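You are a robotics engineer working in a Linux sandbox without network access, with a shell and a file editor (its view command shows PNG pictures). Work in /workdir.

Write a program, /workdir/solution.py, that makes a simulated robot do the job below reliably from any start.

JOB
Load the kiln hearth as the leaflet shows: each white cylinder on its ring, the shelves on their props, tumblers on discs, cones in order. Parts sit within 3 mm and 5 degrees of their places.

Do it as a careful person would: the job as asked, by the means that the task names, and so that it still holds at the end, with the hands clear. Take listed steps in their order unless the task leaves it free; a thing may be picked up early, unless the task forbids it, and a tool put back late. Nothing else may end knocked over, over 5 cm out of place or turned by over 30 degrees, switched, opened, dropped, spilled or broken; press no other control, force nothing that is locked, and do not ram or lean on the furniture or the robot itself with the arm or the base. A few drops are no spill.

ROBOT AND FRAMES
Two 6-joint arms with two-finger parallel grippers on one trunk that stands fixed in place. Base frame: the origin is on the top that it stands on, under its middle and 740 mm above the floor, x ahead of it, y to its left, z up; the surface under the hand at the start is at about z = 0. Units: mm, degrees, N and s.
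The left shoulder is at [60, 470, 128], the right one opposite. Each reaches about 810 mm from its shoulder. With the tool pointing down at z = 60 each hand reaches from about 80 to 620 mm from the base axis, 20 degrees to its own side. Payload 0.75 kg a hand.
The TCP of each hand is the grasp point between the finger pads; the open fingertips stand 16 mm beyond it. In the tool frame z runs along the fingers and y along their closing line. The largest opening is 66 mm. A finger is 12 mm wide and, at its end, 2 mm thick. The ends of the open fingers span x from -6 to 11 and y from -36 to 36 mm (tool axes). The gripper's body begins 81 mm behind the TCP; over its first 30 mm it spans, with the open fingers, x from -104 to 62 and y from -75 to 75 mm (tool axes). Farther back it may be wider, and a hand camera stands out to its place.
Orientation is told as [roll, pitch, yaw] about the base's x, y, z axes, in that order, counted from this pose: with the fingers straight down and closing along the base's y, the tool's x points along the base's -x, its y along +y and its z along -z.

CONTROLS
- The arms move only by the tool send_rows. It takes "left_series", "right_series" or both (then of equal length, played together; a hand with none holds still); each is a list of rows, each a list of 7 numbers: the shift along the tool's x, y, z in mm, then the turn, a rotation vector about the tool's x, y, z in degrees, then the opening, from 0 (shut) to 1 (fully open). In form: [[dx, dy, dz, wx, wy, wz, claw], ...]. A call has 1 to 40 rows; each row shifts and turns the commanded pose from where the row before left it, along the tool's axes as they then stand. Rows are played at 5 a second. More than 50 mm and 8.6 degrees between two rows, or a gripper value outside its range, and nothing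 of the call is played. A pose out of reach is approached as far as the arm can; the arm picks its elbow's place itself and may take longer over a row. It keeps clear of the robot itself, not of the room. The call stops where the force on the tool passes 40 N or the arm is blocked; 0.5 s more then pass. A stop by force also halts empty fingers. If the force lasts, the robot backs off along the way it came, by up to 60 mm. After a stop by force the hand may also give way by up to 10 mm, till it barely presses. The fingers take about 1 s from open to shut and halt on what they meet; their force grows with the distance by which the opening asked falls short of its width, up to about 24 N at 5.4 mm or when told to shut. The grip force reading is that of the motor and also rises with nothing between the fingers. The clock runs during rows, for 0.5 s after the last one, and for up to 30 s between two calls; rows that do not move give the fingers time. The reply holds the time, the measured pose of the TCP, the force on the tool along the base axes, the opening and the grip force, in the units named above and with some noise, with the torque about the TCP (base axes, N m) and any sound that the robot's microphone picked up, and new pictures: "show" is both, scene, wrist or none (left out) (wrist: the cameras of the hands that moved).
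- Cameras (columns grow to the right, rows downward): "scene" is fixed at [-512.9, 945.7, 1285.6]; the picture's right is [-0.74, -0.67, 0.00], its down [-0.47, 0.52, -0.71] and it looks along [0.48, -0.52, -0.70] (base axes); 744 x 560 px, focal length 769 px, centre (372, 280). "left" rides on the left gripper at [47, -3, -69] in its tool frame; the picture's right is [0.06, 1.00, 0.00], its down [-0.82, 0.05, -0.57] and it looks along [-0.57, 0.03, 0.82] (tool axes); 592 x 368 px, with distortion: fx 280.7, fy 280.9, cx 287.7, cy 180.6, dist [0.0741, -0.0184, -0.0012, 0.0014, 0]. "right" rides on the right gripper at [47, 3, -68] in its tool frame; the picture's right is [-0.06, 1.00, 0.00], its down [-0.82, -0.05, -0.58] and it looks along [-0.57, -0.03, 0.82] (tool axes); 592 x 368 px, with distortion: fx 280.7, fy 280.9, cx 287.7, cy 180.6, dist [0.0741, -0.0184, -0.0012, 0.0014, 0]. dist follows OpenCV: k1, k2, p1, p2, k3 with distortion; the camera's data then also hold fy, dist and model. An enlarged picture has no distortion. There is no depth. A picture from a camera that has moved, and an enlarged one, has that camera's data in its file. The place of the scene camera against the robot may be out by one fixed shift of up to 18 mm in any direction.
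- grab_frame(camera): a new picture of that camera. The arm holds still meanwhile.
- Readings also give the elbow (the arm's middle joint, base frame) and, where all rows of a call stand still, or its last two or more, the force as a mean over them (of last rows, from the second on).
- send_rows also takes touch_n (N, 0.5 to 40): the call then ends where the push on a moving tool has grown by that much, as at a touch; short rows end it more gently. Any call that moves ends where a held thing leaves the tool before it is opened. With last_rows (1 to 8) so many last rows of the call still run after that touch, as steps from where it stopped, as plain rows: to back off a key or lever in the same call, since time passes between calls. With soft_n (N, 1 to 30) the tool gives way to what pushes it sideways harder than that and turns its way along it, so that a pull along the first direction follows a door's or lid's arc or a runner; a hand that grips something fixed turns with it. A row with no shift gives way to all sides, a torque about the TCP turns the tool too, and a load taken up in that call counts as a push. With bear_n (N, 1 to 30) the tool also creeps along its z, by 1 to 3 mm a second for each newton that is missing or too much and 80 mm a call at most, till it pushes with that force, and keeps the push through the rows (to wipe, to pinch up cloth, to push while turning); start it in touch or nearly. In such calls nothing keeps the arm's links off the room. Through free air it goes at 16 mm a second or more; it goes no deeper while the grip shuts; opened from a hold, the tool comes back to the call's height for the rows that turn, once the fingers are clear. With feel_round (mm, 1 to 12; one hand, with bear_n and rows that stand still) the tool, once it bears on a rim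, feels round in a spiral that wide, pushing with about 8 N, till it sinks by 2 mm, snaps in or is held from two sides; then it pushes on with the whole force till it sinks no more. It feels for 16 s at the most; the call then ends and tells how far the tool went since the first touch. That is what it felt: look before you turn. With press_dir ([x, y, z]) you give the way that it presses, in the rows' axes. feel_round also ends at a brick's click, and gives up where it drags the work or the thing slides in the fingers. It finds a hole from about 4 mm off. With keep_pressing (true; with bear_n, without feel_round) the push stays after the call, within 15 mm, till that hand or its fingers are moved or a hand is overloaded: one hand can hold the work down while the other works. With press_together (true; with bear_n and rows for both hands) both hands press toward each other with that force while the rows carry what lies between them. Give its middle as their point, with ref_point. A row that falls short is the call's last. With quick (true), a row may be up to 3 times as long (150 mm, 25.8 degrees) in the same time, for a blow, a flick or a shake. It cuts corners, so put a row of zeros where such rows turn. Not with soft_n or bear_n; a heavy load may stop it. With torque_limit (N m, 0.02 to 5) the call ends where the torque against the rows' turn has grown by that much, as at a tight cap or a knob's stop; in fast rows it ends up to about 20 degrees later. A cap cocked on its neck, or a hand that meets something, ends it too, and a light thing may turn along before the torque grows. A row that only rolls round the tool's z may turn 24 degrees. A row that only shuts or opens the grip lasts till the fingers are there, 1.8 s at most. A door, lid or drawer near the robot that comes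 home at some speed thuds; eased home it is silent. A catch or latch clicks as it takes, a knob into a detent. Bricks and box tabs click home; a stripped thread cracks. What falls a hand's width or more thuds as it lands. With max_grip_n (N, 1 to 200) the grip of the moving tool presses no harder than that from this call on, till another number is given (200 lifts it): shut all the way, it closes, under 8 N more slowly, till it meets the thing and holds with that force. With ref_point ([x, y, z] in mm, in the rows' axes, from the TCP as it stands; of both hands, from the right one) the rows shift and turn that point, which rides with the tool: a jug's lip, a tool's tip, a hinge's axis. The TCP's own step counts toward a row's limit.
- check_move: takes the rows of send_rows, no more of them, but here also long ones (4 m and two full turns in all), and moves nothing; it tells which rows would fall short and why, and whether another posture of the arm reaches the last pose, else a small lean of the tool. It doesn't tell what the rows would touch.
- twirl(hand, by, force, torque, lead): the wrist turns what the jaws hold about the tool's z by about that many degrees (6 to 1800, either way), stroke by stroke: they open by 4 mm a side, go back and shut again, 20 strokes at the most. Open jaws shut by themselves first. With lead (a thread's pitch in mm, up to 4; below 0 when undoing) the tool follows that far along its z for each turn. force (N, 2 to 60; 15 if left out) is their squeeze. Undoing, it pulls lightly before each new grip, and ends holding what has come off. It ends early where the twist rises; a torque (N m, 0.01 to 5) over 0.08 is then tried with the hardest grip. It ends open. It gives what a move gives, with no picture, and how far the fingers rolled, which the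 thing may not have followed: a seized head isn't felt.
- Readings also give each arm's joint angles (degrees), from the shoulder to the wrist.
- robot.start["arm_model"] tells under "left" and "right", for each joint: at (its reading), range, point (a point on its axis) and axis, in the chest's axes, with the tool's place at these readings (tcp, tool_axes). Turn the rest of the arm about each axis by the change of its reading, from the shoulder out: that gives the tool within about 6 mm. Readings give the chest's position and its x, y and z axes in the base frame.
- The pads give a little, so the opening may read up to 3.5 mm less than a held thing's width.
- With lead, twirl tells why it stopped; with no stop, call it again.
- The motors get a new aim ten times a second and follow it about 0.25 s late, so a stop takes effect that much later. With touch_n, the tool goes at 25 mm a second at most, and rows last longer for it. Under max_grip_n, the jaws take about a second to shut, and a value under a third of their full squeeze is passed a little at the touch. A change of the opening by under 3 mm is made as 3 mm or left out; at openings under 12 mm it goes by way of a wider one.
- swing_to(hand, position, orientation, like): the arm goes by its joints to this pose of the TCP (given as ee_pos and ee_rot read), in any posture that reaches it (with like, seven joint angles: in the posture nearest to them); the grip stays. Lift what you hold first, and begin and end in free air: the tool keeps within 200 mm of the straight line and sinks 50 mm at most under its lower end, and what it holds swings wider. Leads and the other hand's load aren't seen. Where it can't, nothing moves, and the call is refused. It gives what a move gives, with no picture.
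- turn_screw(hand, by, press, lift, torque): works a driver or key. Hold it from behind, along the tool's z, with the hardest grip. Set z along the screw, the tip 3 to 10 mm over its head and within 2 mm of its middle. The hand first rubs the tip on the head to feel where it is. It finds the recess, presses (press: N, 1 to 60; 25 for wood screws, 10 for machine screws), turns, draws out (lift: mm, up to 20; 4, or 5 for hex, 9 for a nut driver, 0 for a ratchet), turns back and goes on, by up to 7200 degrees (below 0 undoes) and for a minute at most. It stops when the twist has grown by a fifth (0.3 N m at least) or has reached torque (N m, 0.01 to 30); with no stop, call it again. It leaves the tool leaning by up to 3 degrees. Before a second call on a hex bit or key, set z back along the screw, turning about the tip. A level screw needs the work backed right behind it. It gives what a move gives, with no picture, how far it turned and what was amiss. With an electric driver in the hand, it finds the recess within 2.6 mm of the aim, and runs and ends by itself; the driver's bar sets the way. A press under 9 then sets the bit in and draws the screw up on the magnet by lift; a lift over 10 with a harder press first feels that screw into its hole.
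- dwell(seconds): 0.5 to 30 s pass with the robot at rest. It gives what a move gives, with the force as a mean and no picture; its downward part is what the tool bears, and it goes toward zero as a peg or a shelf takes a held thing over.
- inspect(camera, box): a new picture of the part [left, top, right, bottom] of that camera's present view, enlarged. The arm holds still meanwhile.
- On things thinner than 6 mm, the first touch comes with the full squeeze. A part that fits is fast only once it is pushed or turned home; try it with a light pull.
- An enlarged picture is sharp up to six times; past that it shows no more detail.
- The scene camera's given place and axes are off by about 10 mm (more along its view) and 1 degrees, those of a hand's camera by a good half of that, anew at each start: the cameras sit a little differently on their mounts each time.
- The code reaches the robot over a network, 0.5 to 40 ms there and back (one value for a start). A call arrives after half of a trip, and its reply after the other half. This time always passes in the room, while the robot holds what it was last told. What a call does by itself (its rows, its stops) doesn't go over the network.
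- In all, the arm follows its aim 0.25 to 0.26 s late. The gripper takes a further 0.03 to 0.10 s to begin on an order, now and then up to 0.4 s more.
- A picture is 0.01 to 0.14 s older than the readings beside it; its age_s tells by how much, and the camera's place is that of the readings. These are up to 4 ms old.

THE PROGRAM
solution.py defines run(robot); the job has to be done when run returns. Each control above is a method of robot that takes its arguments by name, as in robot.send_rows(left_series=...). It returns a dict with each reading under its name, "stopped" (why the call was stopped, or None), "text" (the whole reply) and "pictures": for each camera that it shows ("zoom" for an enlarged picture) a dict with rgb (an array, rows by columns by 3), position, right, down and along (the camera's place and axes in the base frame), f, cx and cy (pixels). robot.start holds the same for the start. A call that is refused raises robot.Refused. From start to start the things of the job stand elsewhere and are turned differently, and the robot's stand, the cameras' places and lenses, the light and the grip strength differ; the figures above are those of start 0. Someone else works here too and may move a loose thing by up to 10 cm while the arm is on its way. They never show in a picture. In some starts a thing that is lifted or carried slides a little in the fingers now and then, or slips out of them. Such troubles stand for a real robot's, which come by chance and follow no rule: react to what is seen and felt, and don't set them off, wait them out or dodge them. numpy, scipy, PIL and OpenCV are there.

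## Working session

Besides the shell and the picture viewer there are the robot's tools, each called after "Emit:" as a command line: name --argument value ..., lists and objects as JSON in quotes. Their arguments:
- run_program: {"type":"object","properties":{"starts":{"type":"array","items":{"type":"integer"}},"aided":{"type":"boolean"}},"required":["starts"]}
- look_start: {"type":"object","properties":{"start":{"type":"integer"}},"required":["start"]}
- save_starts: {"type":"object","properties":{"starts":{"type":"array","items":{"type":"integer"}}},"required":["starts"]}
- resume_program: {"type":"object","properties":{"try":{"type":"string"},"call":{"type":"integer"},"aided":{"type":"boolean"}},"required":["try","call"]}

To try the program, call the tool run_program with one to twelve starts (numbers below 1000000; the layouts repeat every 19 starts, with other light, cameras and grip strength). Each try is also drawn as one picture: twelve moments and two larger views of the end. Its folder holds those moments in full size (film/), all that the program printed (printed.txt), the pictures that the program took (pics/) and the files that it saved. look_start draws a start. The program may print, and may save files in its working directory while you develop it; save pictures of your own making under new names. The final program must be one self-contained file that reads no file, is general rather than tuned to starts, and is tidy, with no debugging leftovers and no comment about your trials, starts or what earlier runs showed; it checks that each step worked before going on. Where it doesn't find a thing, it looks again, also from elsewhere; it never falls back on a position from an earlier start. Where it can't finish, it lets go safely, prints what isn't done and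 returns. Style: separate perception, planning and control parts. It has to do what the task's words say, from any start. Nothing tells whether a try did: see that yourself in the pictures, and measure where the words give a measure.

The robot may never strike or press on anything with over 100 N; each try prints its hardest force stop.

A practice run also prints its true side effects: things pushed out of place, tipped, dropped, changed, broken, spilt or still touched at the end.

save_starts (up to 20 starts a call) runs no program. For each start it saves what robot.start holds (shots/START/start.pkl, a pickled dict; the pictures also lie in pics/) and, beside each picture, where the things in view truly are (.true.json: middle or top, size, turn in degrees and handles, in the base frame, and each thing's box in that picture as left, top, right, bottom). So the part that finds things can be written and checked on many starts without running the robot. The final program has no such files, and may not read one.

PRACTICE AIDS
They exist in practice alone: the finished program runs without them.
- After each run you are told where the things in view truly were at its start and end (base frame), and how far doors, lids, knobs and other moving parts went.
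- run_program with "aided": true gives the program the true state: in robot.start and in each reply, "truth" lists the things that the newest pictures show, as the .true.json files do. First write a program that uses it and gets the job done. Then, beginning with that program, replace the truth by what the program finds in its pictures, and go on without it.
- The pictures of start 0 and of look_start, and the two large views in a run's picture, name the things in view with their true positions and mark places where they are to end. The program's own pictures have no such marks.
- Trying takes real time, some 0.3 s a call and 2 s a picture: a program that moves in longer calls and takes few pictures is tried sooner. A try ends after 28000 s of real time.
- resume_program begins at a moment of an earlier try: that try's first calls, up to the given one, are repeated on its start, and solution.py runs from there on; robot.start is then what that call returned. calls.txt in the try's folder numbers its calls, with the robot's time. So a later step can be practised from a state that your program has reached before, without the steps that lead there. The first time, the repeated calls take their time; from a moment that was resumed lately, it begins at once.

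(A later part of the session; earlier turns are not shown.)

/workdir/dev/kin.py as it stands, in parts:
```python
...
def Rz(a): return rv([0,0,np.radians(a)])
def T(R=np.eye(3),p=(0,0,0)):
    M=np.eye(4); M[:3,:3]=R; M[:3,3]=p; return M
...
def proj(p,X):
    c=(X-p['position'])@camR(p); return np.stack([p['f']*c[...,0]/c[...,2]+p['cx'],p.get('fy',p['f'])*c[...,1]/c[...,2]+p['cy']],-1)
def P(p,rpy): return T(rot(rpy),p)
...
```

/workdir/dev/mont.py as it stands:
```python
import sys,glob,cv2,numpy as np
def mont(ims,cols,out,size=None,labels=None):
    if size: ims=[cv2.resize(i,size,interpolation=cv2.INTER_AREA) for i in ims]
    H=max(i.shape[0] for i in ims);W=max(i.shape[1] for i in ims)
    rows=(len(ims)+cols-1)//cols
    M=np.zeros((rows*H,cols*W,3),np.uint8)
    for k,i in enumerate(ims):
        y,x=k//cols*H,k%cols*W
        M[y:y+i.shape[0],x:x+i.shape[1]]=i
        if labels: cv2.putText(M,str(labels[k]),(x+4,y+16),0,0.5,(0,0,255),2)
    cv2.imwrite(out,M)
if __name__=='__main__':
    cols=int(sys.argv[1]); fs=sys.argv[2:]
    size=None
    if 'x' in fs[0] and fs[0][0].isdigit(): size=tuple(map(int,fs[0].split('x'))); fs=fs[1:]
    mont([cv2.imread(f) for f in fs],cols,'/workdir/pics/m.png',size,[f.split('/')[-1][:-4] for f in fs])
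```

Emit:
run_program --starts '[16]'

```text
start 16: the program ran to its end; ended at 41 s after 61 calls; force stops 0; side effects: none; picture: runs/007_start16/film.png
truly, at the start (base frame, mm): kiln hearth middle [356.0, 36.0, 23.0], turned -87.0 degrees; shelf prop middle [293.0, 250.0, 47.0], turned -142.0 degrees; shelf prop middle [161.0, 336.0, 38.0], turned 56.0 degrees; shelf prop middle [205.0, 129.0, 38.0], turned 17.0 degrees; shelf prop middle [251.0, 340.0, 47.0], turned 52.0 degrees; narrow porcelain cylinder middle [503.0, -350.0, 39.0], turned -57.0 degrees; medium porcelain cylinder middle [434.0, -411.0, 32.0], turned -85.0 degrees; wide porcelain cylinder middle [490.0, -256.0, 33.0], turned 48.0 degrees; kiln shelf middle [462.0, 325.0, 22.0], turned -90.0 degrees; firing disc middle [94.0, -190.0, 4.0], turned 135.0 degrees; dipped tumbler middle [337.0, -194.0, 35.0], turned -7.0 degrees; kiln shelf middle [372.0, 325.0, 22.0], turned -90.0 degrees; firing disc middle [309.0, -464.0, 4.0], turned 116.0 degrees; dipped tumbler middle [382.0, -262.0, 35.0], turned -90.0 degrees; cone plaque middle [254.0, -215.0, 16.0], turned 86.0 degrees; witness cone middle [191.0, -466.0, 30.0], turned -169.0 degrees
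truly, at the end (base frame, mm): kiln hearth middle [356.0, 36.0, 23.0], turned -87.0 degrees; shelf prop middle [293.0, 250.0, 47.0], turned -142.0 degrees; shelf prop middle [161.0, 336.0, 38.0], turned 56.0 degrees; shelf prop middle [205.0, 129.0, 38.0], turned 17.0 degrees; shelf prop middle [251.0, 340.0, 47.0], turned 52.0 degrees; narrow porcelain cylinder middle [503.0, -350.0, 39.0], turned -57.0 degrees; medium porcelain cylinder middle [434.0, -411.0, 32.0], turned -85.0 degrees; wide porcelain cylinder middle [490.0, -256.0, 33.0], turned 48.0 degrees; kiln shelf middle [462.0, 325.0, 22.0], turned -90.0 degrees; firing disc middle [94.0, -190.0, 4.0], turned 135.0 degrees; dipped tumbler middle [337.0, -194.0, 35.0], turned -7.0 degrees; kiln shelf middle [372.0, 325.0, 22.0], turned -90.0 degrees; firing disc middle [309.0, -464.0, 4.0], turned 116.0 degrees; dipped tumbler middle [382.0, -262.0, 35.0], turned -90.0 degrees; cone plaque middle [254.0, -215.0, 16.0], turned 86.0 degrees; witness cone middle [191.0, -466.0, 30.0], turned -169.0 degrees
```

```bash
cd /workdir; cat runs/007*/out.txt | cut -c1-170 | sed 's/left hand would fall short//'; python3 dev/mont.py 3 $(ls runs/007*/pics/0*_zoom.png | head -4) $(ls runs/007*/pics/0*_right.png | tail -5 | head -2)
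```

```text
[ 30.   0.  85.   0.  70. 170.] every row is in reach
[  30.    0.   85.    0.   70. -170.] every row is in reach
[ 30.   0.  85.   0.  80. 170.] every row is in reach
[  30.    0.   85.    0.   80. -170.] every row is in reach
[ 30.   0.  85.   0.  90. 170.] every row is in reach
[  30.    0.   85.    0.   90. -170.] every row is in reach
[ 30.   0.  85.   0. 100. 170.] every row is in reach
[  30.    0.   85.    0.  100. -170.] every row is in reach
[ 30.   0.  85.   0. 110. 170.] every row is in reach
[  30.    0.   85.    0.  110. -170.] every row is in reach
[ 30.   0.  85.   0. 120. 170.] every row is in reach
[  30.    0.   85.    0.  120. -170.] every row is in reach
mast
[78.  0. 85.  0. 95.  0.] : row 24, 25, 26, 27, 28, 29, 30, 31, 32, 33, 34, 35, 36, 37, 38, 39, 40 (row 24: the arm would meet the robot's body;
[78.  0. 85.  0. 95. 90.] : row 24, 25, 26, 27, 28, 29, 30, 31, 32, 33, 34, 35, 36, 37, 38, 39, 40 (row 24: the arm would meet the robot's body;
[ 78.   0.  85.   0.  95. -90.] : row 24, 25, 26, 27, 28, 29, 30, 31, 32, 33, 34, 35, 36, 37, 38, 39, 40 (row 24: the arm would meet the robot's
[78. 20. 65.  0. 95.  0.] : row 24, 25, 26, 27, 28, 29, 30, 31, 32, 33, 34, 35, 36, 37, 38, 39, 40 (row 24: the arm would meet the robot's body;
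[78. 20. 65.  0. 95. 90.] : row 24, 25, 26, 27, 28, 29, 30, 31, 32, 33, 34, 35, 36, 37, 38, 39, 40 (row 24: the arm would meet the robot's body;
[ 78.  20.  65.   0.  95. -90.] : row 24, 25, 26, 27, 28, 29, 30, 31, 32, 33, 34, 35, 36, 37, 38, 39, 40 (row 24: the arm would meet the robot's
[ 78.  40.  30.   0. 110.   0.] : row 24, 25, 26, 27, 28, 29, 30, 31, 32, 33, 34, 35, 36, 37, 38, 39, 40 (row 24: the arm would meet the robot's
[ 78.  40.  30.   0. 110.  90.] : row 24, 25, 26, 27, 28, 29, 30, 31, 32, 33, 34, 35, 36, 37, 38, 39, 40 (row 24: the arm would meet the robot's
[ 78.  40.  30.   0. 110. -90.] : row 24, 25, 26, 27, 28, 29, 30, 31, 32, 33, 34, 35, 36, 37, 38, 39, 40 (row 24: the arm would meet the robot's
[ 78. -20. 110.   0.  90.   0.] : row 24, 25, 26, 27, 28, 29, 30, 31, 32, 33, 34, 35, 36, 37, 38, 39, 40 (row 24: the arm would meet the robot's
[ 78. -20. 110.   0.  90.  90.] : row 24, 25, 26, 27, 28, 29, 30, 31, 32, 33, 34, 35, 36, 37, 38, 39, 40 (row 24: the arm would meet the robot's
[ 78. -20. 110.   0.  90. -90.] : row 24, 25, 26, 27, 28, 29, 30, 31, 32, 33, 34, 35, 36, 37, 38, 39, 40 (row 24: the arm would meet the robot's
[78. 30. 85.  0. 65.  0.] : row 24, 25, 26, 27, 28, 29, 30, 31, 32, 33, 34, 35, 36, 37, 38, 39, 40 (row 24: the arm would meet the robot's body;
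[78. 30. 85.  0. 65. 90.] : row 24, 25, 26, 27, 28, 29, 30, 31, 32, 33, 34, 35, 36, 37, 38, 39, 40 (row 24: the arm would meet the robot's body;
[ 78.  30.  85.   0.  65. -90.] : row 24, 25, 26, 27, 28, 29, 30, 31, 32, 33, 34, 35, 36, 37, 38, 39, 40 (row 24: the arm would meet the robot's
[78. 45. 45.  0. 90.  0.] : row 24, 25, 26, 27, 28, 29, 30, 31, 32, 33, 34, 35, 36, 37, 38, 39, 40 (row 24: the arm would meet the robot's body;
[78. 45. 45.  0. 90. 90.] : row 24, 25, 26, 27, 28, 29, 30, 31, 32, 33, 34, 35, 36, 37, 38, 39, 40 (row 24: the arm would meet the robot's body;
[ 78.  45.  45.   0.  90. -90.] : row 24, 25, 26, 27, 28, 29, 30, 31, 32, 33, 34, 35, 36, 37, 38, 39, 40 (row 24: the arm would meet the robot's
[ 78.  20. 110.   0.  50.   0.] : row 24, 25, 26, 27, 28, 29, 30, 31, 32, 33, 34, 35, 36, 37, 38, 39, 40 (row 24: the arm would meet the robot's
[ 78.  20. 110.   0.  50.  90.] : row 24, 25, 26, 27, 28, 29, 30, 31, 32, 33, 34, 35, 36, 37, 38, 39, 40 (row 24: the arm would meet the robot's
[ 78.  20. 110.   0.  50. -90.] : row 24, 25, 26, 27, 28, 29, 30, 31, 32, 33, 34, 35, 36, 37, 38, 39, 40 (row 24: the arm would meet the robot's
[78. 55. 30.  0. 60.  0.] : row 24, 25, 26, 27, 28, 29, 30, 31, 32, 33, 34, 35, 36, 37, 38, 39, 40 (row 24: the arm would meet the robot's body;
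[78. 55. 30.  0. 60. 90.] : row 24, 25, 26, 27, 28, 29, 30, 31, 32, 33, 34, 35, 36, 37, 38, 39, 40 (row 24: the arm would meet the robot's body;
[ 78.  55.  30.   0.  60. -90.] : row 24, 25, 26, 27, 28, 29, 30, 31, 32, 33, 34, 35, 36, 37, 38, 39, 40 (row 24: the arm would meet the robot's
[ 29.10067575  -2.84951732 132.50625805 124.74342319  83.32849126
  39.19452849]
```

View /workdir/pics/m.png

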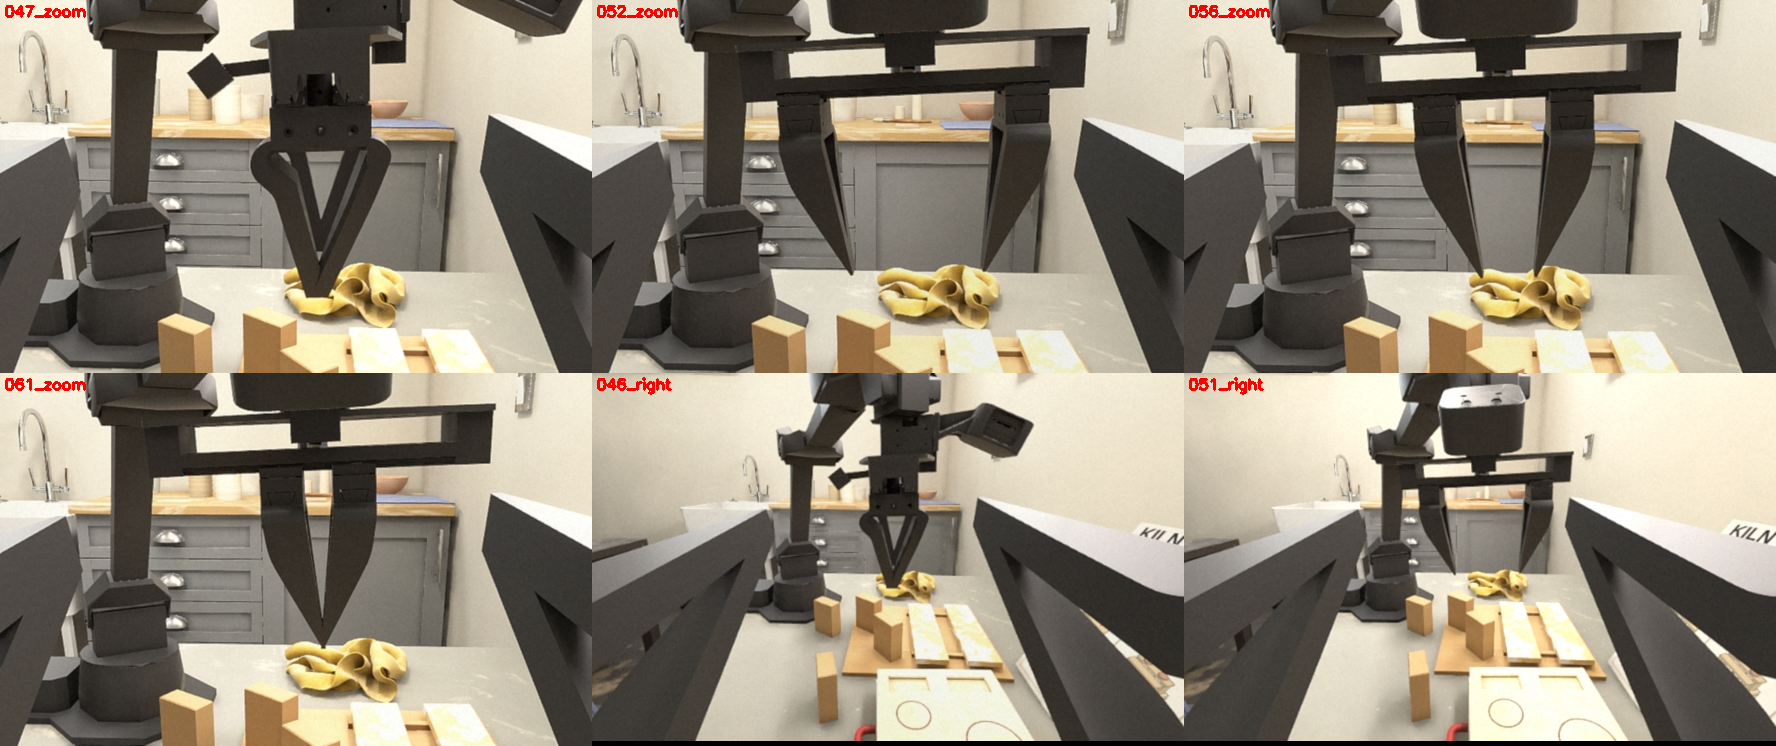

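```bash
cd /workdir
python3 - <<'EOF'
import sys; sys.path.insert(0,'/workdir/dev')
from kin import *
from mont import mont
L=pickle.load(open('runs/006_start16/log.pkl','rb'))
zs=[r['pictures']['zoom'] for k,a,r in L if k=='zoom']
p=zs[0]
s=4
H=T(Rz(3),(356+18,36+1,46))
yy,xx=np.mgrid[-125*s:125*s,-150*s:150*s]/s
X=np.stack([-yy,-xx,0*xx],-1)@H[:3,:3].T+H[:3,3]
u=(proj(p,X)-.5).astype(np.float32)
im=cv2.remap(p['rgb'][:,:,::-1],u[...,0],u[...,1],cv2.INTER_CUBIC)
L6=pickle.load(open('runs/006_start10/log.pkl','rb'))
z6=[r['pictures']['zoom'] for k,a,r in L6 if k=='zoom']
mont([cv2.resize(im,(744,620),interpolation=cv2.INTER_AREA),z6[0]['rgb'][:,:,::-1],z6[1]['rgb'][:,:,::-1],z6[5]['rgb'][:,:,::-1]],2,'pics/m.png')
EOF
```

```text
(no output)
```

View /workdir/pics/m.png

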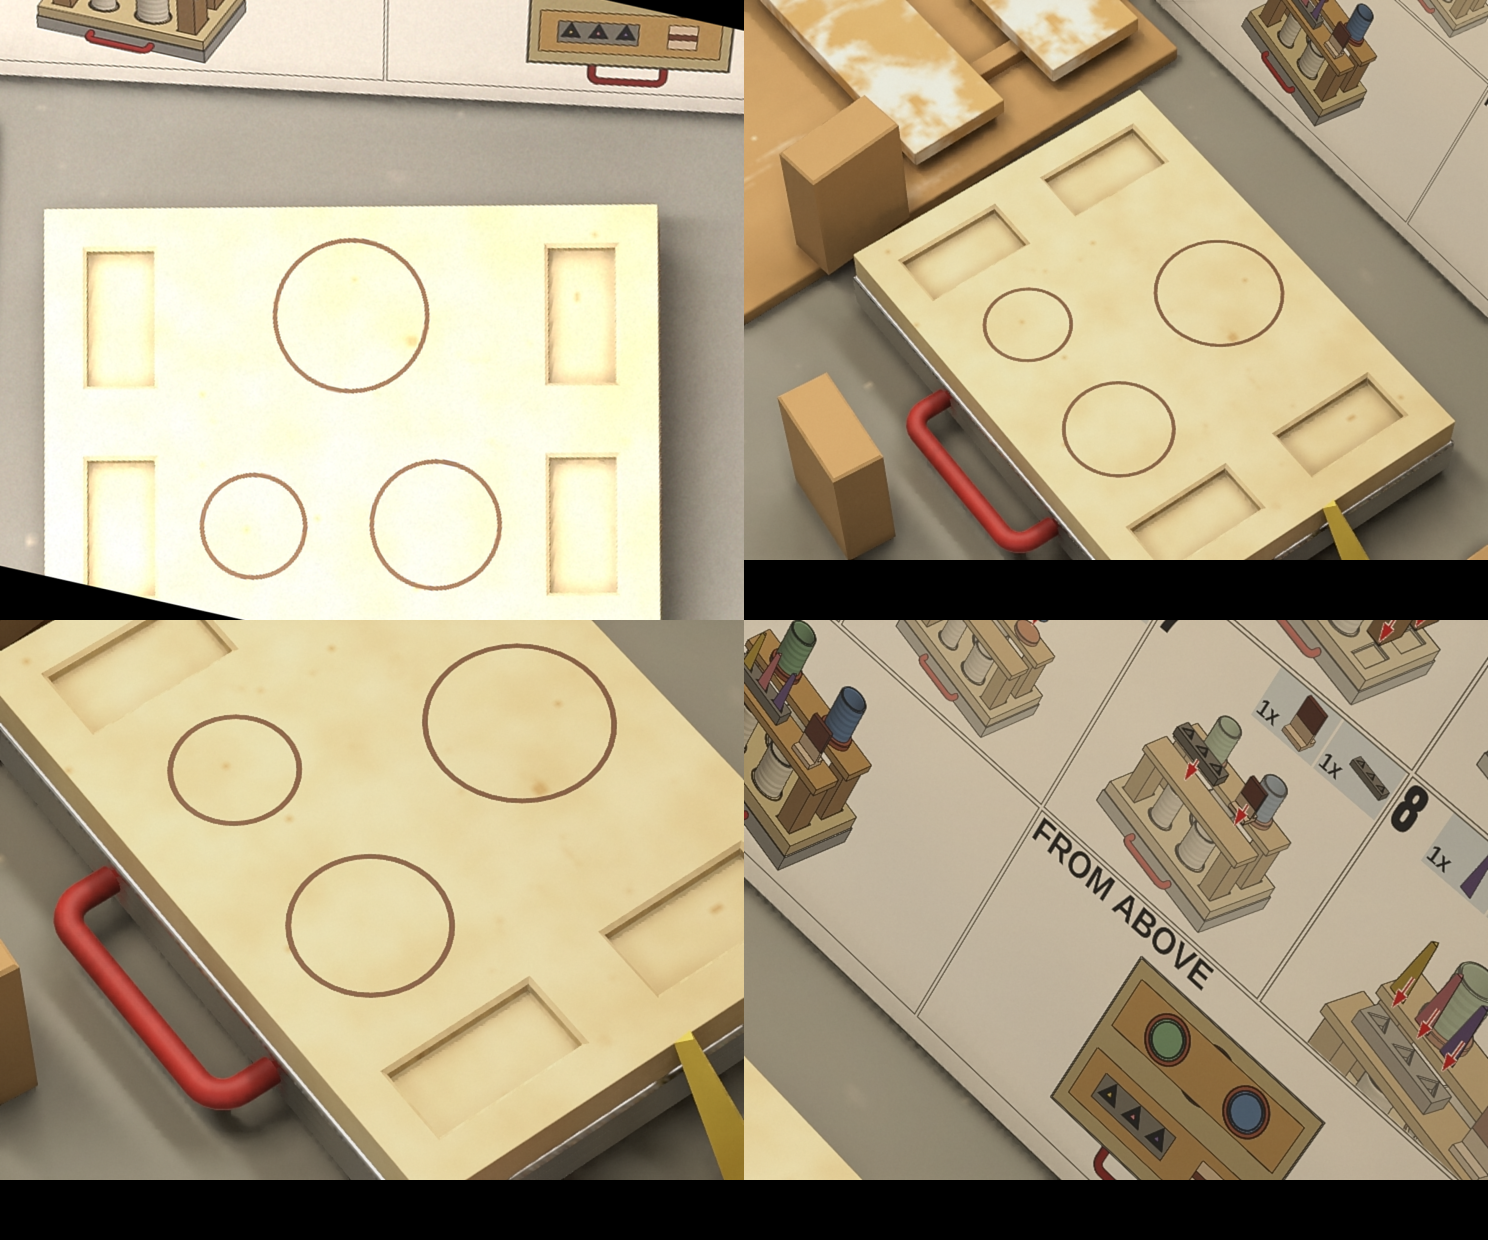

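```bash
cd /workdir; mkdir -p src; cat > src/a_geometry.py <<'EOF'
"""Load the kiln hearth as the leaflet shows.

Sections: geometry, models of the things and of the robot, perception, planning, control, the job.
Lengths are in mm and angles in degrees. A pose is a 4 x 4 matrix; a twist is a shift followed by a
rotation vector, both along the base axes.
"""
import itertools
from dataclasses import dataclass, field

import cv2
import numpy as np
from scipy.optimize import least_squares
from scipy.spatial import ConvexHull
from scipy.spatial.transform import Rotation

# ======================================================================================================
# Geometry
# ======================================================================================================

X, Y, Z = np.eye(3)


def unit(v):
    v = np.asarray(v, float)
    return v / np.maximum(np.linalg.norm(v, axis=-1, keepdims=True), 1e-12)


def cross(a, b):
    return a[..., [1, 2, 0]] * b[..., [2, 0, 1]] - a[..., [2, 0, 1]] * b[..., [1, 2, 0]]


def dot(a, b):
    return np.einsum("...i,...i->...", a, b)


def turn(rotation_vector):
    return cv2.Rodrigues(np.radians(np.asarray(rotation_vector, float)))[0]


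def turn_vector(matrix):
    return Rotation.from_matrix(matrix).as_rotvec(degrees=True)


def angle_between(a, b):
    return np.degrees(np.arccos(np.clip(dot(unit(a), unit(b)), -1, 1)))


def make_pose(rotation=np.eye(3), position=(0, 0, 0)):
    pose = np.eye(4)
    pose[:3, :3], pose[:3, 3] = rotation, position
    return pose


def flat_pose(x, y, z, yaw=0.0):
    return make_pose(turn(Z * yaw), (x, y, z))


def yaw_of(pose):
    return np.degrees(np.arctan2(pose[1, 0] - pose[0, 1], pose[0, 0] + pose[1, 1]))


def inverse(pose):
    return make_pose(pose[:3, :3].T, -pose[:3, :3].T @ pose[:3, 3])


def transform(pose, points):
    return points @ pose[:3, :3].T + pose[:3, 3]


def shifted(pose, shift):
    return make_pose(pose[:3, :3], pose[:3, 3] + shift)


def motion(twist, pivot):
    """The rigid motion that turns about the pivot and shifts it by the twist."""
    rotation = turn(twist[3:])
    return make_pose(rotation, pivot + twist[:3] - rotation @ pivot)


def twist_between(start, end, pivot=None):
    """The twist about the pivot (the start's origin if none) that takes one pose to the other."""
    pivot = start[:3, 3] if pivot is None else pivot
    change = end @ inverse(start)
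    return np.concatenate([transform(change, pivot) - pivot, turn_vector(change[:3, :3])])


def blend(start, end, share):
    return motion(twist_between(start, end) * share, start[:3, 3]) @ start


def rectangle(size_x, size_y, x=0.0, y=0.0):
    return np.array([[1, -1], [1, 1], [-1, 1], [-1, -1]]) * [size_x / 2, size_y / 2] + [x, y]


def polygon(radius, corners, x=0.0, y=0.0):
    angles = np.arange(corners) * 2 * np.pi / corners
    return np.column_stack([np.cos(angles), np.sin(angles)]) * radius + [x, y]


def at_height(outline, z):
    return np.column_stack([outline, np.full(len(outline), float(z))])


def along(start, end, spacing):
    count = max(2, int(round(np.linalg.norm(end - start) / spacing)))
    return start + np.outer((np.arange(count) + 0.5) / count, end - start)


class Solid:
    """A convex solid, as its corners and its faces' planes."""

    def __init__(self, corners):
        hull = ConvexHull(corners)
        self.corners = np.asarray(corners, float)[hull.vertices]
        self.planes = np.unique(hull.equations.round(5) + 0.0, axis=0)
        self.triangles = np.asarray(corners, float)[hull.simplices]
        self.centre = (self.corners.min(0) + self.corners.max(0)) / 2
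        self.radius = np.linalg.norm(self.corners - self.centre, axis=1).max()

    def distance(self, points):
        return (points @ self.planes[:, :3].T + self.planes[:, 3]).max(-1)

    def blocks(self, points, eye, margin):
        """Which points the solid, grown by the margin, hides from the eye."""
        rays = eye - points
        near = np.linalg.norm(cross(unit(rays), self.centre - points), axis=1) < self.radius + 2 * abs(margin)
        hidden = np.zeros(len(points), bool)
        if near.any():
            outside = points[near] @ self.planes[:, :3].T + self.planes[:, 3] - margin
            rate = rays[near] @ self.planes[:, :3].T
            crossing = -outside / np.where(np.abs(rate) < 1e-9, 1e-9, rate)
            enter = np.where(rate <= -1e-9, crossing, 0).max(1)
            leave = np.where(rate > -1e-9, crossing, 1).min(1)
            hidden[near] = np.maximum(enter, 0) < np.minimum(leave, 1)
        return hidden

    def surface(self, spacing):
        """Points spread over the surface, no farther apart than about the spacing."""
        points = []
        for a, b, c in self.triangles:
            steps = int(np.ceil(max(map(np.linalg.norm, (b - a, c - a, c - b))) / spacing * 2))
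            i, j = np.triu_indices(steps + 1)
            points.append(a + np.outer(i / steps, b - a) + np.outer(1 - j / steps, c - a))
        points = np.vstack(points)
        _, first = np.unique(np.floor(points / spacing), axis=0, return_index=True)
        return np.vstack([self.corners, points[first]])


def block(low, high):
    return Solid(np.array(list(itertools.product(*zip(low, high))), float))


class Shape:
    """A thing's model: convex solids, and samples of the edges that a camera can see on it.

    A sample has a core point, a tangent, the normals of the two faces that meet there, the radius by which
    the edge is rounded, a weight and, where it is known, the direction towards its brighter side.
    """

    def __init__(self, spacing=2.5):
        self.spacing = spacing
        self.solids = []
        self.samples = np.zeros((0, 18))

    def add_edge(self, core, tangent, face_a, face_b, radius=0.0, weight=1.0, bright=(0, 0, 0), side=0):
        columns = [np.broadcast_to(v, core.shape) for v in (core, tangent, face_a, face_b, bright)]
        columns += [np.full((len(core), 1), float(v)) for v in (radius, weight, side)]
        self.samples = np.vstack([self.samples, np.hstack(columns)])
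        return self

    def add_prism(self, bottom, top, radius=0.0, weights=(0.5, 1.0, 1.0)):
        """A solid between two outlines; the weights are those of its bottom, side and top edges."""
        self.solids.append(Solid(np.vstack([bottom, top])))
        axis = unit(cross(top[1] - top[0], top[2] - top[1]))
        walls = unit(cross(np.roll(bottom, -1, 0) - bottom, top - bottom))
        for i, wall in enumerate(walls):
            j = (i + 1) % len(walls)
            edges = ((bottom[i], bottom[j], -axis), (bottom[j], top[j], walls[j]), (top[i], top[j], axis))
            for (start, end, face), weight in zip(edges, weights):
                if weight:
                    inward = (wall + face) / (1 + wall @ face)
                    core = along(start, end, self.spacing) - radius * inward
                    self.add_edge(core, unit(end - start), wall, face, radius, weight)
        return self

    def add_box(self, outline, low, high, radius=0.0, weights=(0.5, 1.0, 1.0)):
        return self.add_prism(at_height(outline, low), at_height(outline, high), radius, weights)

    def circle(self, radius, x, y, z):
        outward = at_height(polygon(1, int(2 * np.pi * radius / self.spacing)), 0)
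        return outward * radius + [x, y, z], cross(Z, outward), outward

    def add_cylinder(self, radius, height, foot, lip, wall=0.0):
        """An upright cylinder about the origin with rounded foot and lip; hollow if a wall is given."""
        outline = polygon(radius, 20)
        self.solids.append(Solid(np.vstack([at_height(outline, -height / 2), at_height(outline, height / 2)])))
        core, tangent, outward = self.circle(radius - foot, 0, 0, foot - height / 2)
        self.add_edge(core, tangent, outward, -Z, foot, 0.7)
        core, tangent, outward = self.circle(radius - lip, 0, 0, height / 2 - lip)
        self.add_edge(core, tangent, outward, Z, lip)
        if wall:
            core, tangent, outward = self.circle(radius - wall + lip, 0, 0, height / 2 - lip)
            self.add_edge(core, tangent, -outward, Z, lip)
        axis = along(Z * (foot - height / 2), Z * (height / 2 - lip), self.spacing)
        for side in (1, -1):
            self.add_edge(axis, Z, np.zeros(3), np.zeros(3), radius, side=side)
        return self

    def add_ring(self, radius, width, x, y, z):
        """A dark ring drawn on a level face."""
        for side in (1, -1):
            core, tangent, outward = self.circle(radius + side * width / 2, x, y, z)
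            self.add_edge(core, tangent, Z, Z, bright=side * outward)
        return self

    def add_recess(self, outline, z, weight):
        """The mouth of a recess in a level face."""
        corners = at_height(outline, z)
        for start, end in zip(corners, np.roll(corners, -1, 0)):
            tangent = unit(end - start)
            self.add_edge(along(start, end, self.spacing), tangent, Z, Z, 0, weight, cross(tangent, Z))
        return self

    @property
    def corners(self):
        return np.vstack([solid.corners for solid in self.solids])

    def edges_seen_from(self, eye):
        """The samples as seen from an eye in the shape's frame, and which of them face it."""
        core, tangent, face_a, face_b, bright = (self.samples[:, i:i + 3] for i in range(0, 15, 3))
        radius, weight, side = self.samples[:, 15:].T
        sight = unit(eye[..., None, :] - core)
        a, b = dot(face_a, sight), dot(face_b, sight)
        across = unit(cross(np.broadcast_to(tangent, sight.shape), sight))
        middle = unit(face_a + face_b)
        outward = across * np.where(side != 0, side, np.sign(dot(across, middle)))[..., None]
        outline = (a * b < 0) | (side != 0)
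        crease = (a > 0.03) & (b > 0.03)
        points = core + radius[:, None] * np.where(outline[..., None], outward, middle)
        weight = weight * np.where(outline, 1.0, np.where(radius > 0.7, 0.3, 1.0) * crease)
        return points, tangent, outward * outline[..., None], bright, weight


@dataclass(eq=False)
class Body:
    """A shape at a pose."""
    shape: Shape
    pose: np.ndarray

    @property
    def position(self):
        return self.pose[:3, 3]

    @property
    def corners(self):
        return transform(self.pose, self.shape.corners)

    def hides(self, points, eye, margin):
        local = inverse(self.pose)
        points, eye = transform(local, points), transform(local, eye)
        return np.any([solid.blocks(points, eye, margin) for solid in self.shape.solids], axis=0)

    def distance(self, points):
        points = transform(inverse(self.pose), points)
        return np.min([solid.distance(points) for solid in self.shape.solids], axis=0)
EOF
cat > src/c_vision.py <<'EOF'


# ======================================================================================================
# Perception: pictures and the fitting of models to their edges
# ======================================================================================================

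FAINT_EDGE = 0.022     # change of colour per pixel, as a share of the brightness, at which an edge begins to count
EDGE_ERROR = 0.9       # pixels; generous, since the errors of neighbouring samples are alike


def camera_pose(picture):
    left, _, right = np.linalg.svd(np.column_stack([picture["right"], picture["down"], picture["along"]]))
    return make_pose(left @ right, picture["position"])


def sample(image, pixels):
    pixels = pixels.astype(np.float32).reshape(-1, pixels.shape[-2], 2) if pixels.ndim > 2 else pixels[None]
    return cv2.remap(image, pixels.astype(np.float32), None, cv2.INTER_LINEAR, borderMode=cv2.BORDER_CONSTANT)


class View:
    """An undistorted picture with its camera's pose and the robot's own bodies that may block it."""

    def __init__(self, picture, pose, blockers=()):
        self.rgb = np.asarray(picture["rgb"], np.uint8)
        self.focal = float(picture["f"])
        self.centre = np.array([picture["cx"], picture["cy"]]) - 0.5
        self.size = np.array(self.rgb.shape[1::-1])
        self.pose = pose
        self.blockers = list(blockers)
        self.colour = cv2.GaussianBlur(self.rgb.astype(np.float32), (0, 0), 0.8)
        level = 8 * (cv2.blur(self.colour.mean(2), (7, 7)) + 40)[..., None]
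        dx = cv2.Sobel(self.colour, cv2.CV_32F, 1, 0) / level
        dy = cv2.Sobel(self.colour, cv2.CV_32F, 0, 1) / level
        self.tensor = cv2.GaussianBlur(np.dstack([dot(dx, dx), dot(dx, dy), dot(dy, dy)]), (0, 0), 0.8)
        self.slope = np.dstack([dx.sum(2), dy.sum(2)])

    @property
    def eye(self):
        return self.pose[:3, 3]

    def project(self, points):
        """Pixels and depths of points."""
        local = (points - self.eye) @ self.pose[:3, :3]
        return self.focal * local[..., :2] / np.maximum(local[..., 2:], 1.0) + self.centre, local[..., 2]

    def rays(self, pixels):
        flat = (np.asarray(pixels, float) - self.centre) / self.focal
        return np.concatenate([flat, np.ones_like(flat[..., :1])], -1) @ self.pose[:3, :3].T

    def on_level(self, pixels, z):
        rays = self.rays(pixels)
        return self.eye + rays * ((z - self.eye[2]) / np.minimum(rays[..., 2:], -1e-3))

    def contains(self, points, border=3):
        pixels, depth = self.project(points)
        return (depth > 20) & np.all((pixels > border) & (pixels < self.size - 1 - border), axis=-1)

    def sees(self, points, others=(), margin=1.0):
        seen = self.contains(points)
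        for body in [*self.blockers, *others]:
            if seen.any():
                seen[seen] = ~body.hides(points[seen] + 2.5 * margin * unit(self.eye - points[seen]), self.eye, margin)
        return seen

    def edge_normals(self, points, tangents):
        """Pixels of edge points, the edges' normals in the picture, and the pixels moved per mm of shift."""
        pixels, depth = self.project(points)
        step = unit(self.project(points + 0.1 * tangents)[0] - pixels)
        normals = step[..., ::-1] * [1, -1]
        inward = -dot(normals, pixels - self.centre)[..., None] / self.focal
        gain = np.concatenate([normals, inward], -1) * (self.focal / np.maximum(depth, 1.0))[..., None]
        return pixels, normals, gain @ self.pose[:3, :3].T

    def edge_strength(self, pixels, normals):
        """How strongly the colour changes along the normals (and not across them) at rows of pixels."""
        nx, ny = normals[:, :1], normals[:, 1:]
        xx, xy, yy = np.moveaxis(sample(self.tensor, pixels), -1, 0)
        across = nx * nx * xx + 2 * nx * ny * xy + ny * ny * yy
        return np.sqrt(np.maximum(4 * across - 3 * (xx + yy), 0))


@dataclass
class Edges:
    """Edge samples in the base frame."""
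    points: np.ndarray
    tangents: np.ndarray
    outward: np.ndarray
    bright: np.ndarray
    weights: np.ndarray


def visible_edges(view, bodies, others=(), shift=np.eye(4)):
    """The edge samples of the bodies, moved by the shift, that the view shows."""
    moved = [Body(body.shape, shift @ body.pose) for body in bodies]
    found = []
    for body in moved:
        eye = transform(inverse(body.pose), view.eye)
        points, *directions, weights = body.shape.edges_seen_from(eye)
        keep = (weights > 0) & view.contains(transform(body.pose, points))
        if len(body.shape.solids) > 1 and keep.any():
            lifted = points[keep] + 0.5 * unit(eye - points[keep])
            keep[keep] = ~np.any([solid.blocks(lifted, eye, -0.8) for solid in body.shape.solids], axis=0)
        if keep.any():
            keep[keep] = view.sees(transform(body.pose, points[keep]), [*others, *(b for b in moved if b is not body)])
        found.append([transform(body.pose, points[keep]), *(d[keep] @ body.pose[:3, :3].T for d in directions),
                      weights[keep]])
    return Edges(*(np.concatenate(column) for column in zip(*found)))


def match_edges(view, edges, shift, reach):
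    """For each sample: the pixels to the likeliest picture edge within the reach (mm), and how sure it is."""
    points, rotation = transform(shift, edges.points), shift[:3, :3]
    pixels, normals, gain = view.edge_normals(points, edges.tangents @ rotation.T)
    spread = np.clip(0.5 * reach * np.linalg.norm(gain, axis=1), 1.0, 30.0)[:, None]
    span = int(2 * spread.max()) + 2
    offsets = np.arange(-span, span + 1.0)
    rows = pixels[:, None] + offsets[:, None] * normals[:, None]
    strength = view.edge_strength(rows, normals)
    brighter = np.sign(dot(gain, edges.bright @ rotation.T))[:, None]
    before, middle, after = strength[:, :-2], strength[:, 1:-1], strength[:, 2:]
    peaks = (middle > before) & (middle >= after) & (np.abs(offsets[1:-1]) < 2 * spread + 1)
    peaks &= brighter * dot(sample(view.slope, rows)[:, 1:-1], normals[:, None]) >= 0
    rating = peaks * middle ** 0.7 * np.exp(-0.5 * (offsets[1:-1] / spread) ** 2)
    best = np.arange(len(points)), rating.argmax(1)
    curve = np.minimum(before[best] - 2 * middle[best] + after[best], -1e-9)
    distance = offsets[1:-1][best[1]] + np.clip(0.5 * (before[best] - after[best]) / curve, -0.5, 0.5)
    sure = peaks[best] * middle[best] ** 2 / (middle[best] ** 2 + FAINT_EDGE ** 2)
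    return points, gain, distance, sure, spread[:, 0]


@dataclass
class Fit:
    """The motion that brings models onto the pictures, and how well the pictures bear it out."""
    shift: np.ndarray
    pivot: np.ndarray
    information: np.ndarray
    support: float
    evidence: float


def register(views, bodies, pivot, spread, reach, others=(), start=np.eye(4)):
    """Find the rigid motion of the bodies that best lays their edges on those in the views.

    The spread says how far the motion may be expected to go: six standard deviations or their covariance.
    """
    spread = np.asarray(spread, float)
    prior = np.diag(spread ** -2.0) if spread.ndim == 1 else np.linalg.inv(spread)
    twist = twist_between(np.eye(4), start, pivot)
    reaches = [reach * 0.6 ** i for i in range(12) if reach * 0.6 ** i > 0.6] + [0.6, 0.5]
    for stage, reach in enumerate(reaches):
        shift = motion(twist, pivot)
        if stage in (0, len(reaches) // 2):
            seen = [(view, visible_edges(view, bodies, others, shift)) for view in views]
            seen, seen_at = [(view, edges) for view, edges in seen if len(edges.points)], inverse(shift)
        if not seen:
            return Fit(start, pivot, np.zeros((6, 6)), 0.0, 0.0)
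        matches = [match_edges(view, edges, shift @ seen_at, reach) for view, edges in seen]
        points, gain, distance, sure, width = (np.concatenate(column) for column in zip(*matches))
        weights = np.concatenate([edges.weights for _, edges in seen])
        jacobian = np.hstack([gain, np.radians(cross(points - pivot - twist[:3], gain))])
        noise = np.maximum(EDGE_ERROR, 0.2 * np.linalg.norm(gain, axis=1))
        step = np.zeros(6)
        for narrowing in (1.5, 0.8, 0.6, 0.5):
            miss = (distance - jacobian @ step) / np.maximum(narrowing * width, 0.7)
            trust = weights * sure / (1 + miss ** 2) ** 2 / noise ** 2
            information = jacobian.T @ (jacobian * trust[:, None])
            step = np.linalg.solve(information + prior, jacobian.T @ (trust * distance) - prior @ twist)
        twist = np.concatenate([twist[:3] + step[:3], turn_vector(turn(step[3:]) @ turn(twist[3:]))])
    agree = weights * sure * np.exp(-0.5 * ((distance - jacobian @ step) / (1.2 * noise)) ** 2)
    return Fit(motion(twist, pivot), pivot, information, agree.sum() / weights.sum(), agree.sum())
EOF
cat > dev/lib.py <<'EOF'
import glob,pickle,sys,time
for _f in sorted(glob.glob('/workdir/src/*.py')):
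    exec(compile(open(_f).read(),_f,'exec'),globals())
from mont import mont
np.set_printoptions(precision=2,suppress=True,linewidth=180)
def undist(p):
    if 'dist' not in p: return p
    K=np.array([[p['f'],0,p['cx']-.5],[0,p['fy'],p['cy']-.5],[0,0,1]]);K2=K.copy();K2[1,1]=p['f']
    return {**p,'rgb':cv2.undistort(p['rgb'],K,np.array(p['dist']),None,K2)}
def draw(view,bodies,others=(),col=(0,0,255),im=None,k=1):
    if im is None: im=cv2.resize(view.rgb[:,:,::-1],None,fx=k,fy=k,interpolation=cv2.INTER_CUBIC)
    if not bodies: return im
    e=visible_edges(view,bodies,others)
    for u,w in zip(view.project(e.points)[0],e.weights):
        u=(u+.5)*k-.5
        cv2.circle(im,(int(u[0]*16),int(u[1]*16)),14,col if w>0.4 else (255,0,255),-1,cv2.LINE_AA,4)
    return im
EOF
cat > dev/m1.py <<'EOF'
from lib import *
def hearth(p):
    s=Shape(3.0)
    s.add_box(rectangle(p['px'],250),26,46,0,(0,1,1))
    for n in ('w','m','n'): s.add_ring(p[n+'r'],p['rw'],p[n+'x'],p[n+'y'],46)
    for a in (1,-1):
        for b in (1,-1): s.add_recess(rectangle(p['kx'],p['ky'],a*p['cx'],b*p['cy']),46,0.5)
    return s
P=dict(px=174,wr=31,mr=26,nr=21,rw=1.6,wx=43,wy=0,mx=-43,my=-34,nx=-43,ny=40,kx=58,ky=30,cx=43,cy=94)
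def measure(groups,build,P,iters=4,names=None,spread=(20,20,20,3,3,3)):
    """groups: list of [views, pose]; free: each group's pose and the dims"""
    names=names or list(P)
    for it in range(iters):
        sh=build(P); H=np.zeros((len(names),)*2); b=np.zeros(len(names)); sup=[]
        var=[build({**P,n:P[n]+1e-3}) for n in names]
        for g in groups:
            views,pose=g[:2]; oth=g[2] if len(g)>2 else ()
            f=register(views,[Body(sh,pose)],pose[:3,3],spread,2.0,oth); g[1]=pose=f.shift@pose; sup.append(f.support)
            Js=[];ds=[];ws=[]
            for v in views:
                eye=transform(inverse(pose),v.eye)
                pts,t,o,br,w=sh.edges_seen_from(eye)
                e=visible_edges(v,[Body(sh,pose)],oth)
                if not len(e.points): continue
                from scipy.spatial import cKDTree
                idx=cKDTree(transform(pose,pts)).query(e.points)[1]
                p_,gain,d,sure,wd=match_edges(v,e,np.eye(4),1.0)
                D=[dot(((x.edges_seen_from(eye)[0]-pts)[idx]/1e-3)@pose[:3,:3].T,gain) if len(x.samples)==len(sh.samples) else 0*d for x in var]
                Js.append(np.column_stack([gain,np.radians(cross(p_-pose[:3,3],gain)),*D]));ds.append(d)
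                ws.append(e.weights*sure/(1+(d/wd)**2)**2/np.maximum(.9,.2*np.linalg.norm(gain,axis=1))**2)
            J=np.vstack(Js);d=np.concatenate(ds);w=np.concatenate(ws)
            A=J.T@(J*w[:,None]);A[:6,:6]+=np.diag(np.array(spread,float)**-2);r=J.T@(w*d);K=A[6:,:6]@np.linalg.inv(A[:6,:6])
            H+=A[6:,6:]-K@A[:6,6:]; b+=r[6:]-K@r[:6]
        H+=np.eye(len(names))*0.3
        s=np.linalg.solve(H,b)
        for n,x in zip(names,s): P[n]+=x
    print({n:(round(float(P[n]),2),round(float(e),2)) for n,e in zip(names,np.sqrt(np.diag(np.linalg.inv(H))))},np.array(sup))
if __name__=='__main__':
    groups=[]
    for s,(x,y,yaw) in {16:(356,36,3),6:(354,44,3),10:(343,90,-2)}.items():
        L=pickle.load(open(f'/workdir/runs/006_start{s}/log.pkl','rb'))
        zs=[r['pictures']['zoom'] for k,a,r in L if k=='zoom'][:5]
        vs=[View(p,camera_pose(p)) for p in zs]
        pose=flat_pose(x,y,0,yaw)@flat_pose(16,0,0)
        sh=hearth(P); best=None
        for dx in (-30,-15,0,15,30):
            for dy in (-30,-15,0,15,30):
                f=register(vs[:1],[Body(sh,shifted(pose,[dx,dy,0]))],pose[:3,3],(30,30,10,.5,.5,2),12)
                if best is None or f.support>best[0]: best=f.support,f.shift@shifted(pose,[dx,dy,0])
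        print(best[0],twist_between(pose,best[1]))
        groups.append([vs,best[1]])
    measure(groups,hearth,P)
    mont([draw(g[0][i],[Body(hearth(P),g[1])]) for g,i in ((groups[1],0),(groups[2],1))],2,'/workdir/pics/m.png')
EOF
cd dev; time python3 m1.py
```

```text
0.7613692074316768 [-39.85   6.14 -11.26  -0.51   0.47   0.27]
0.7176137653608669 [ 17.93 -11.46  25.35   0.7   -1.43   1.17]
0.8109193829405265 [ -3.41 -30.96  -4.25  -0.55  -0.21  -1.05]
{'px': (175.76, 0.08), 'wr': (30.93, 0.01), 'mr': (25.94, 0.01), 'nr': (20.96, 0.01), 'rw': (1.82, 0.01), 'wx': (43.12, 0.02), 'wy': (-0.01, 0.02), 'mx': (-42.85, 0.03), 'my': (-34.04, 0.02), 'nx': (-42.84, 0.03), 'ny': (39.99, 0.02), 'kx': (58.5, 0.05), 'ky': (30.4, 0.04), 'cx': (42.98, 0.03), 'cy': (94.02, 0.02)} [0.9  0.87 0.93]
real	0m3.244s
user	0m3.582s
sys	0m0.438s
```

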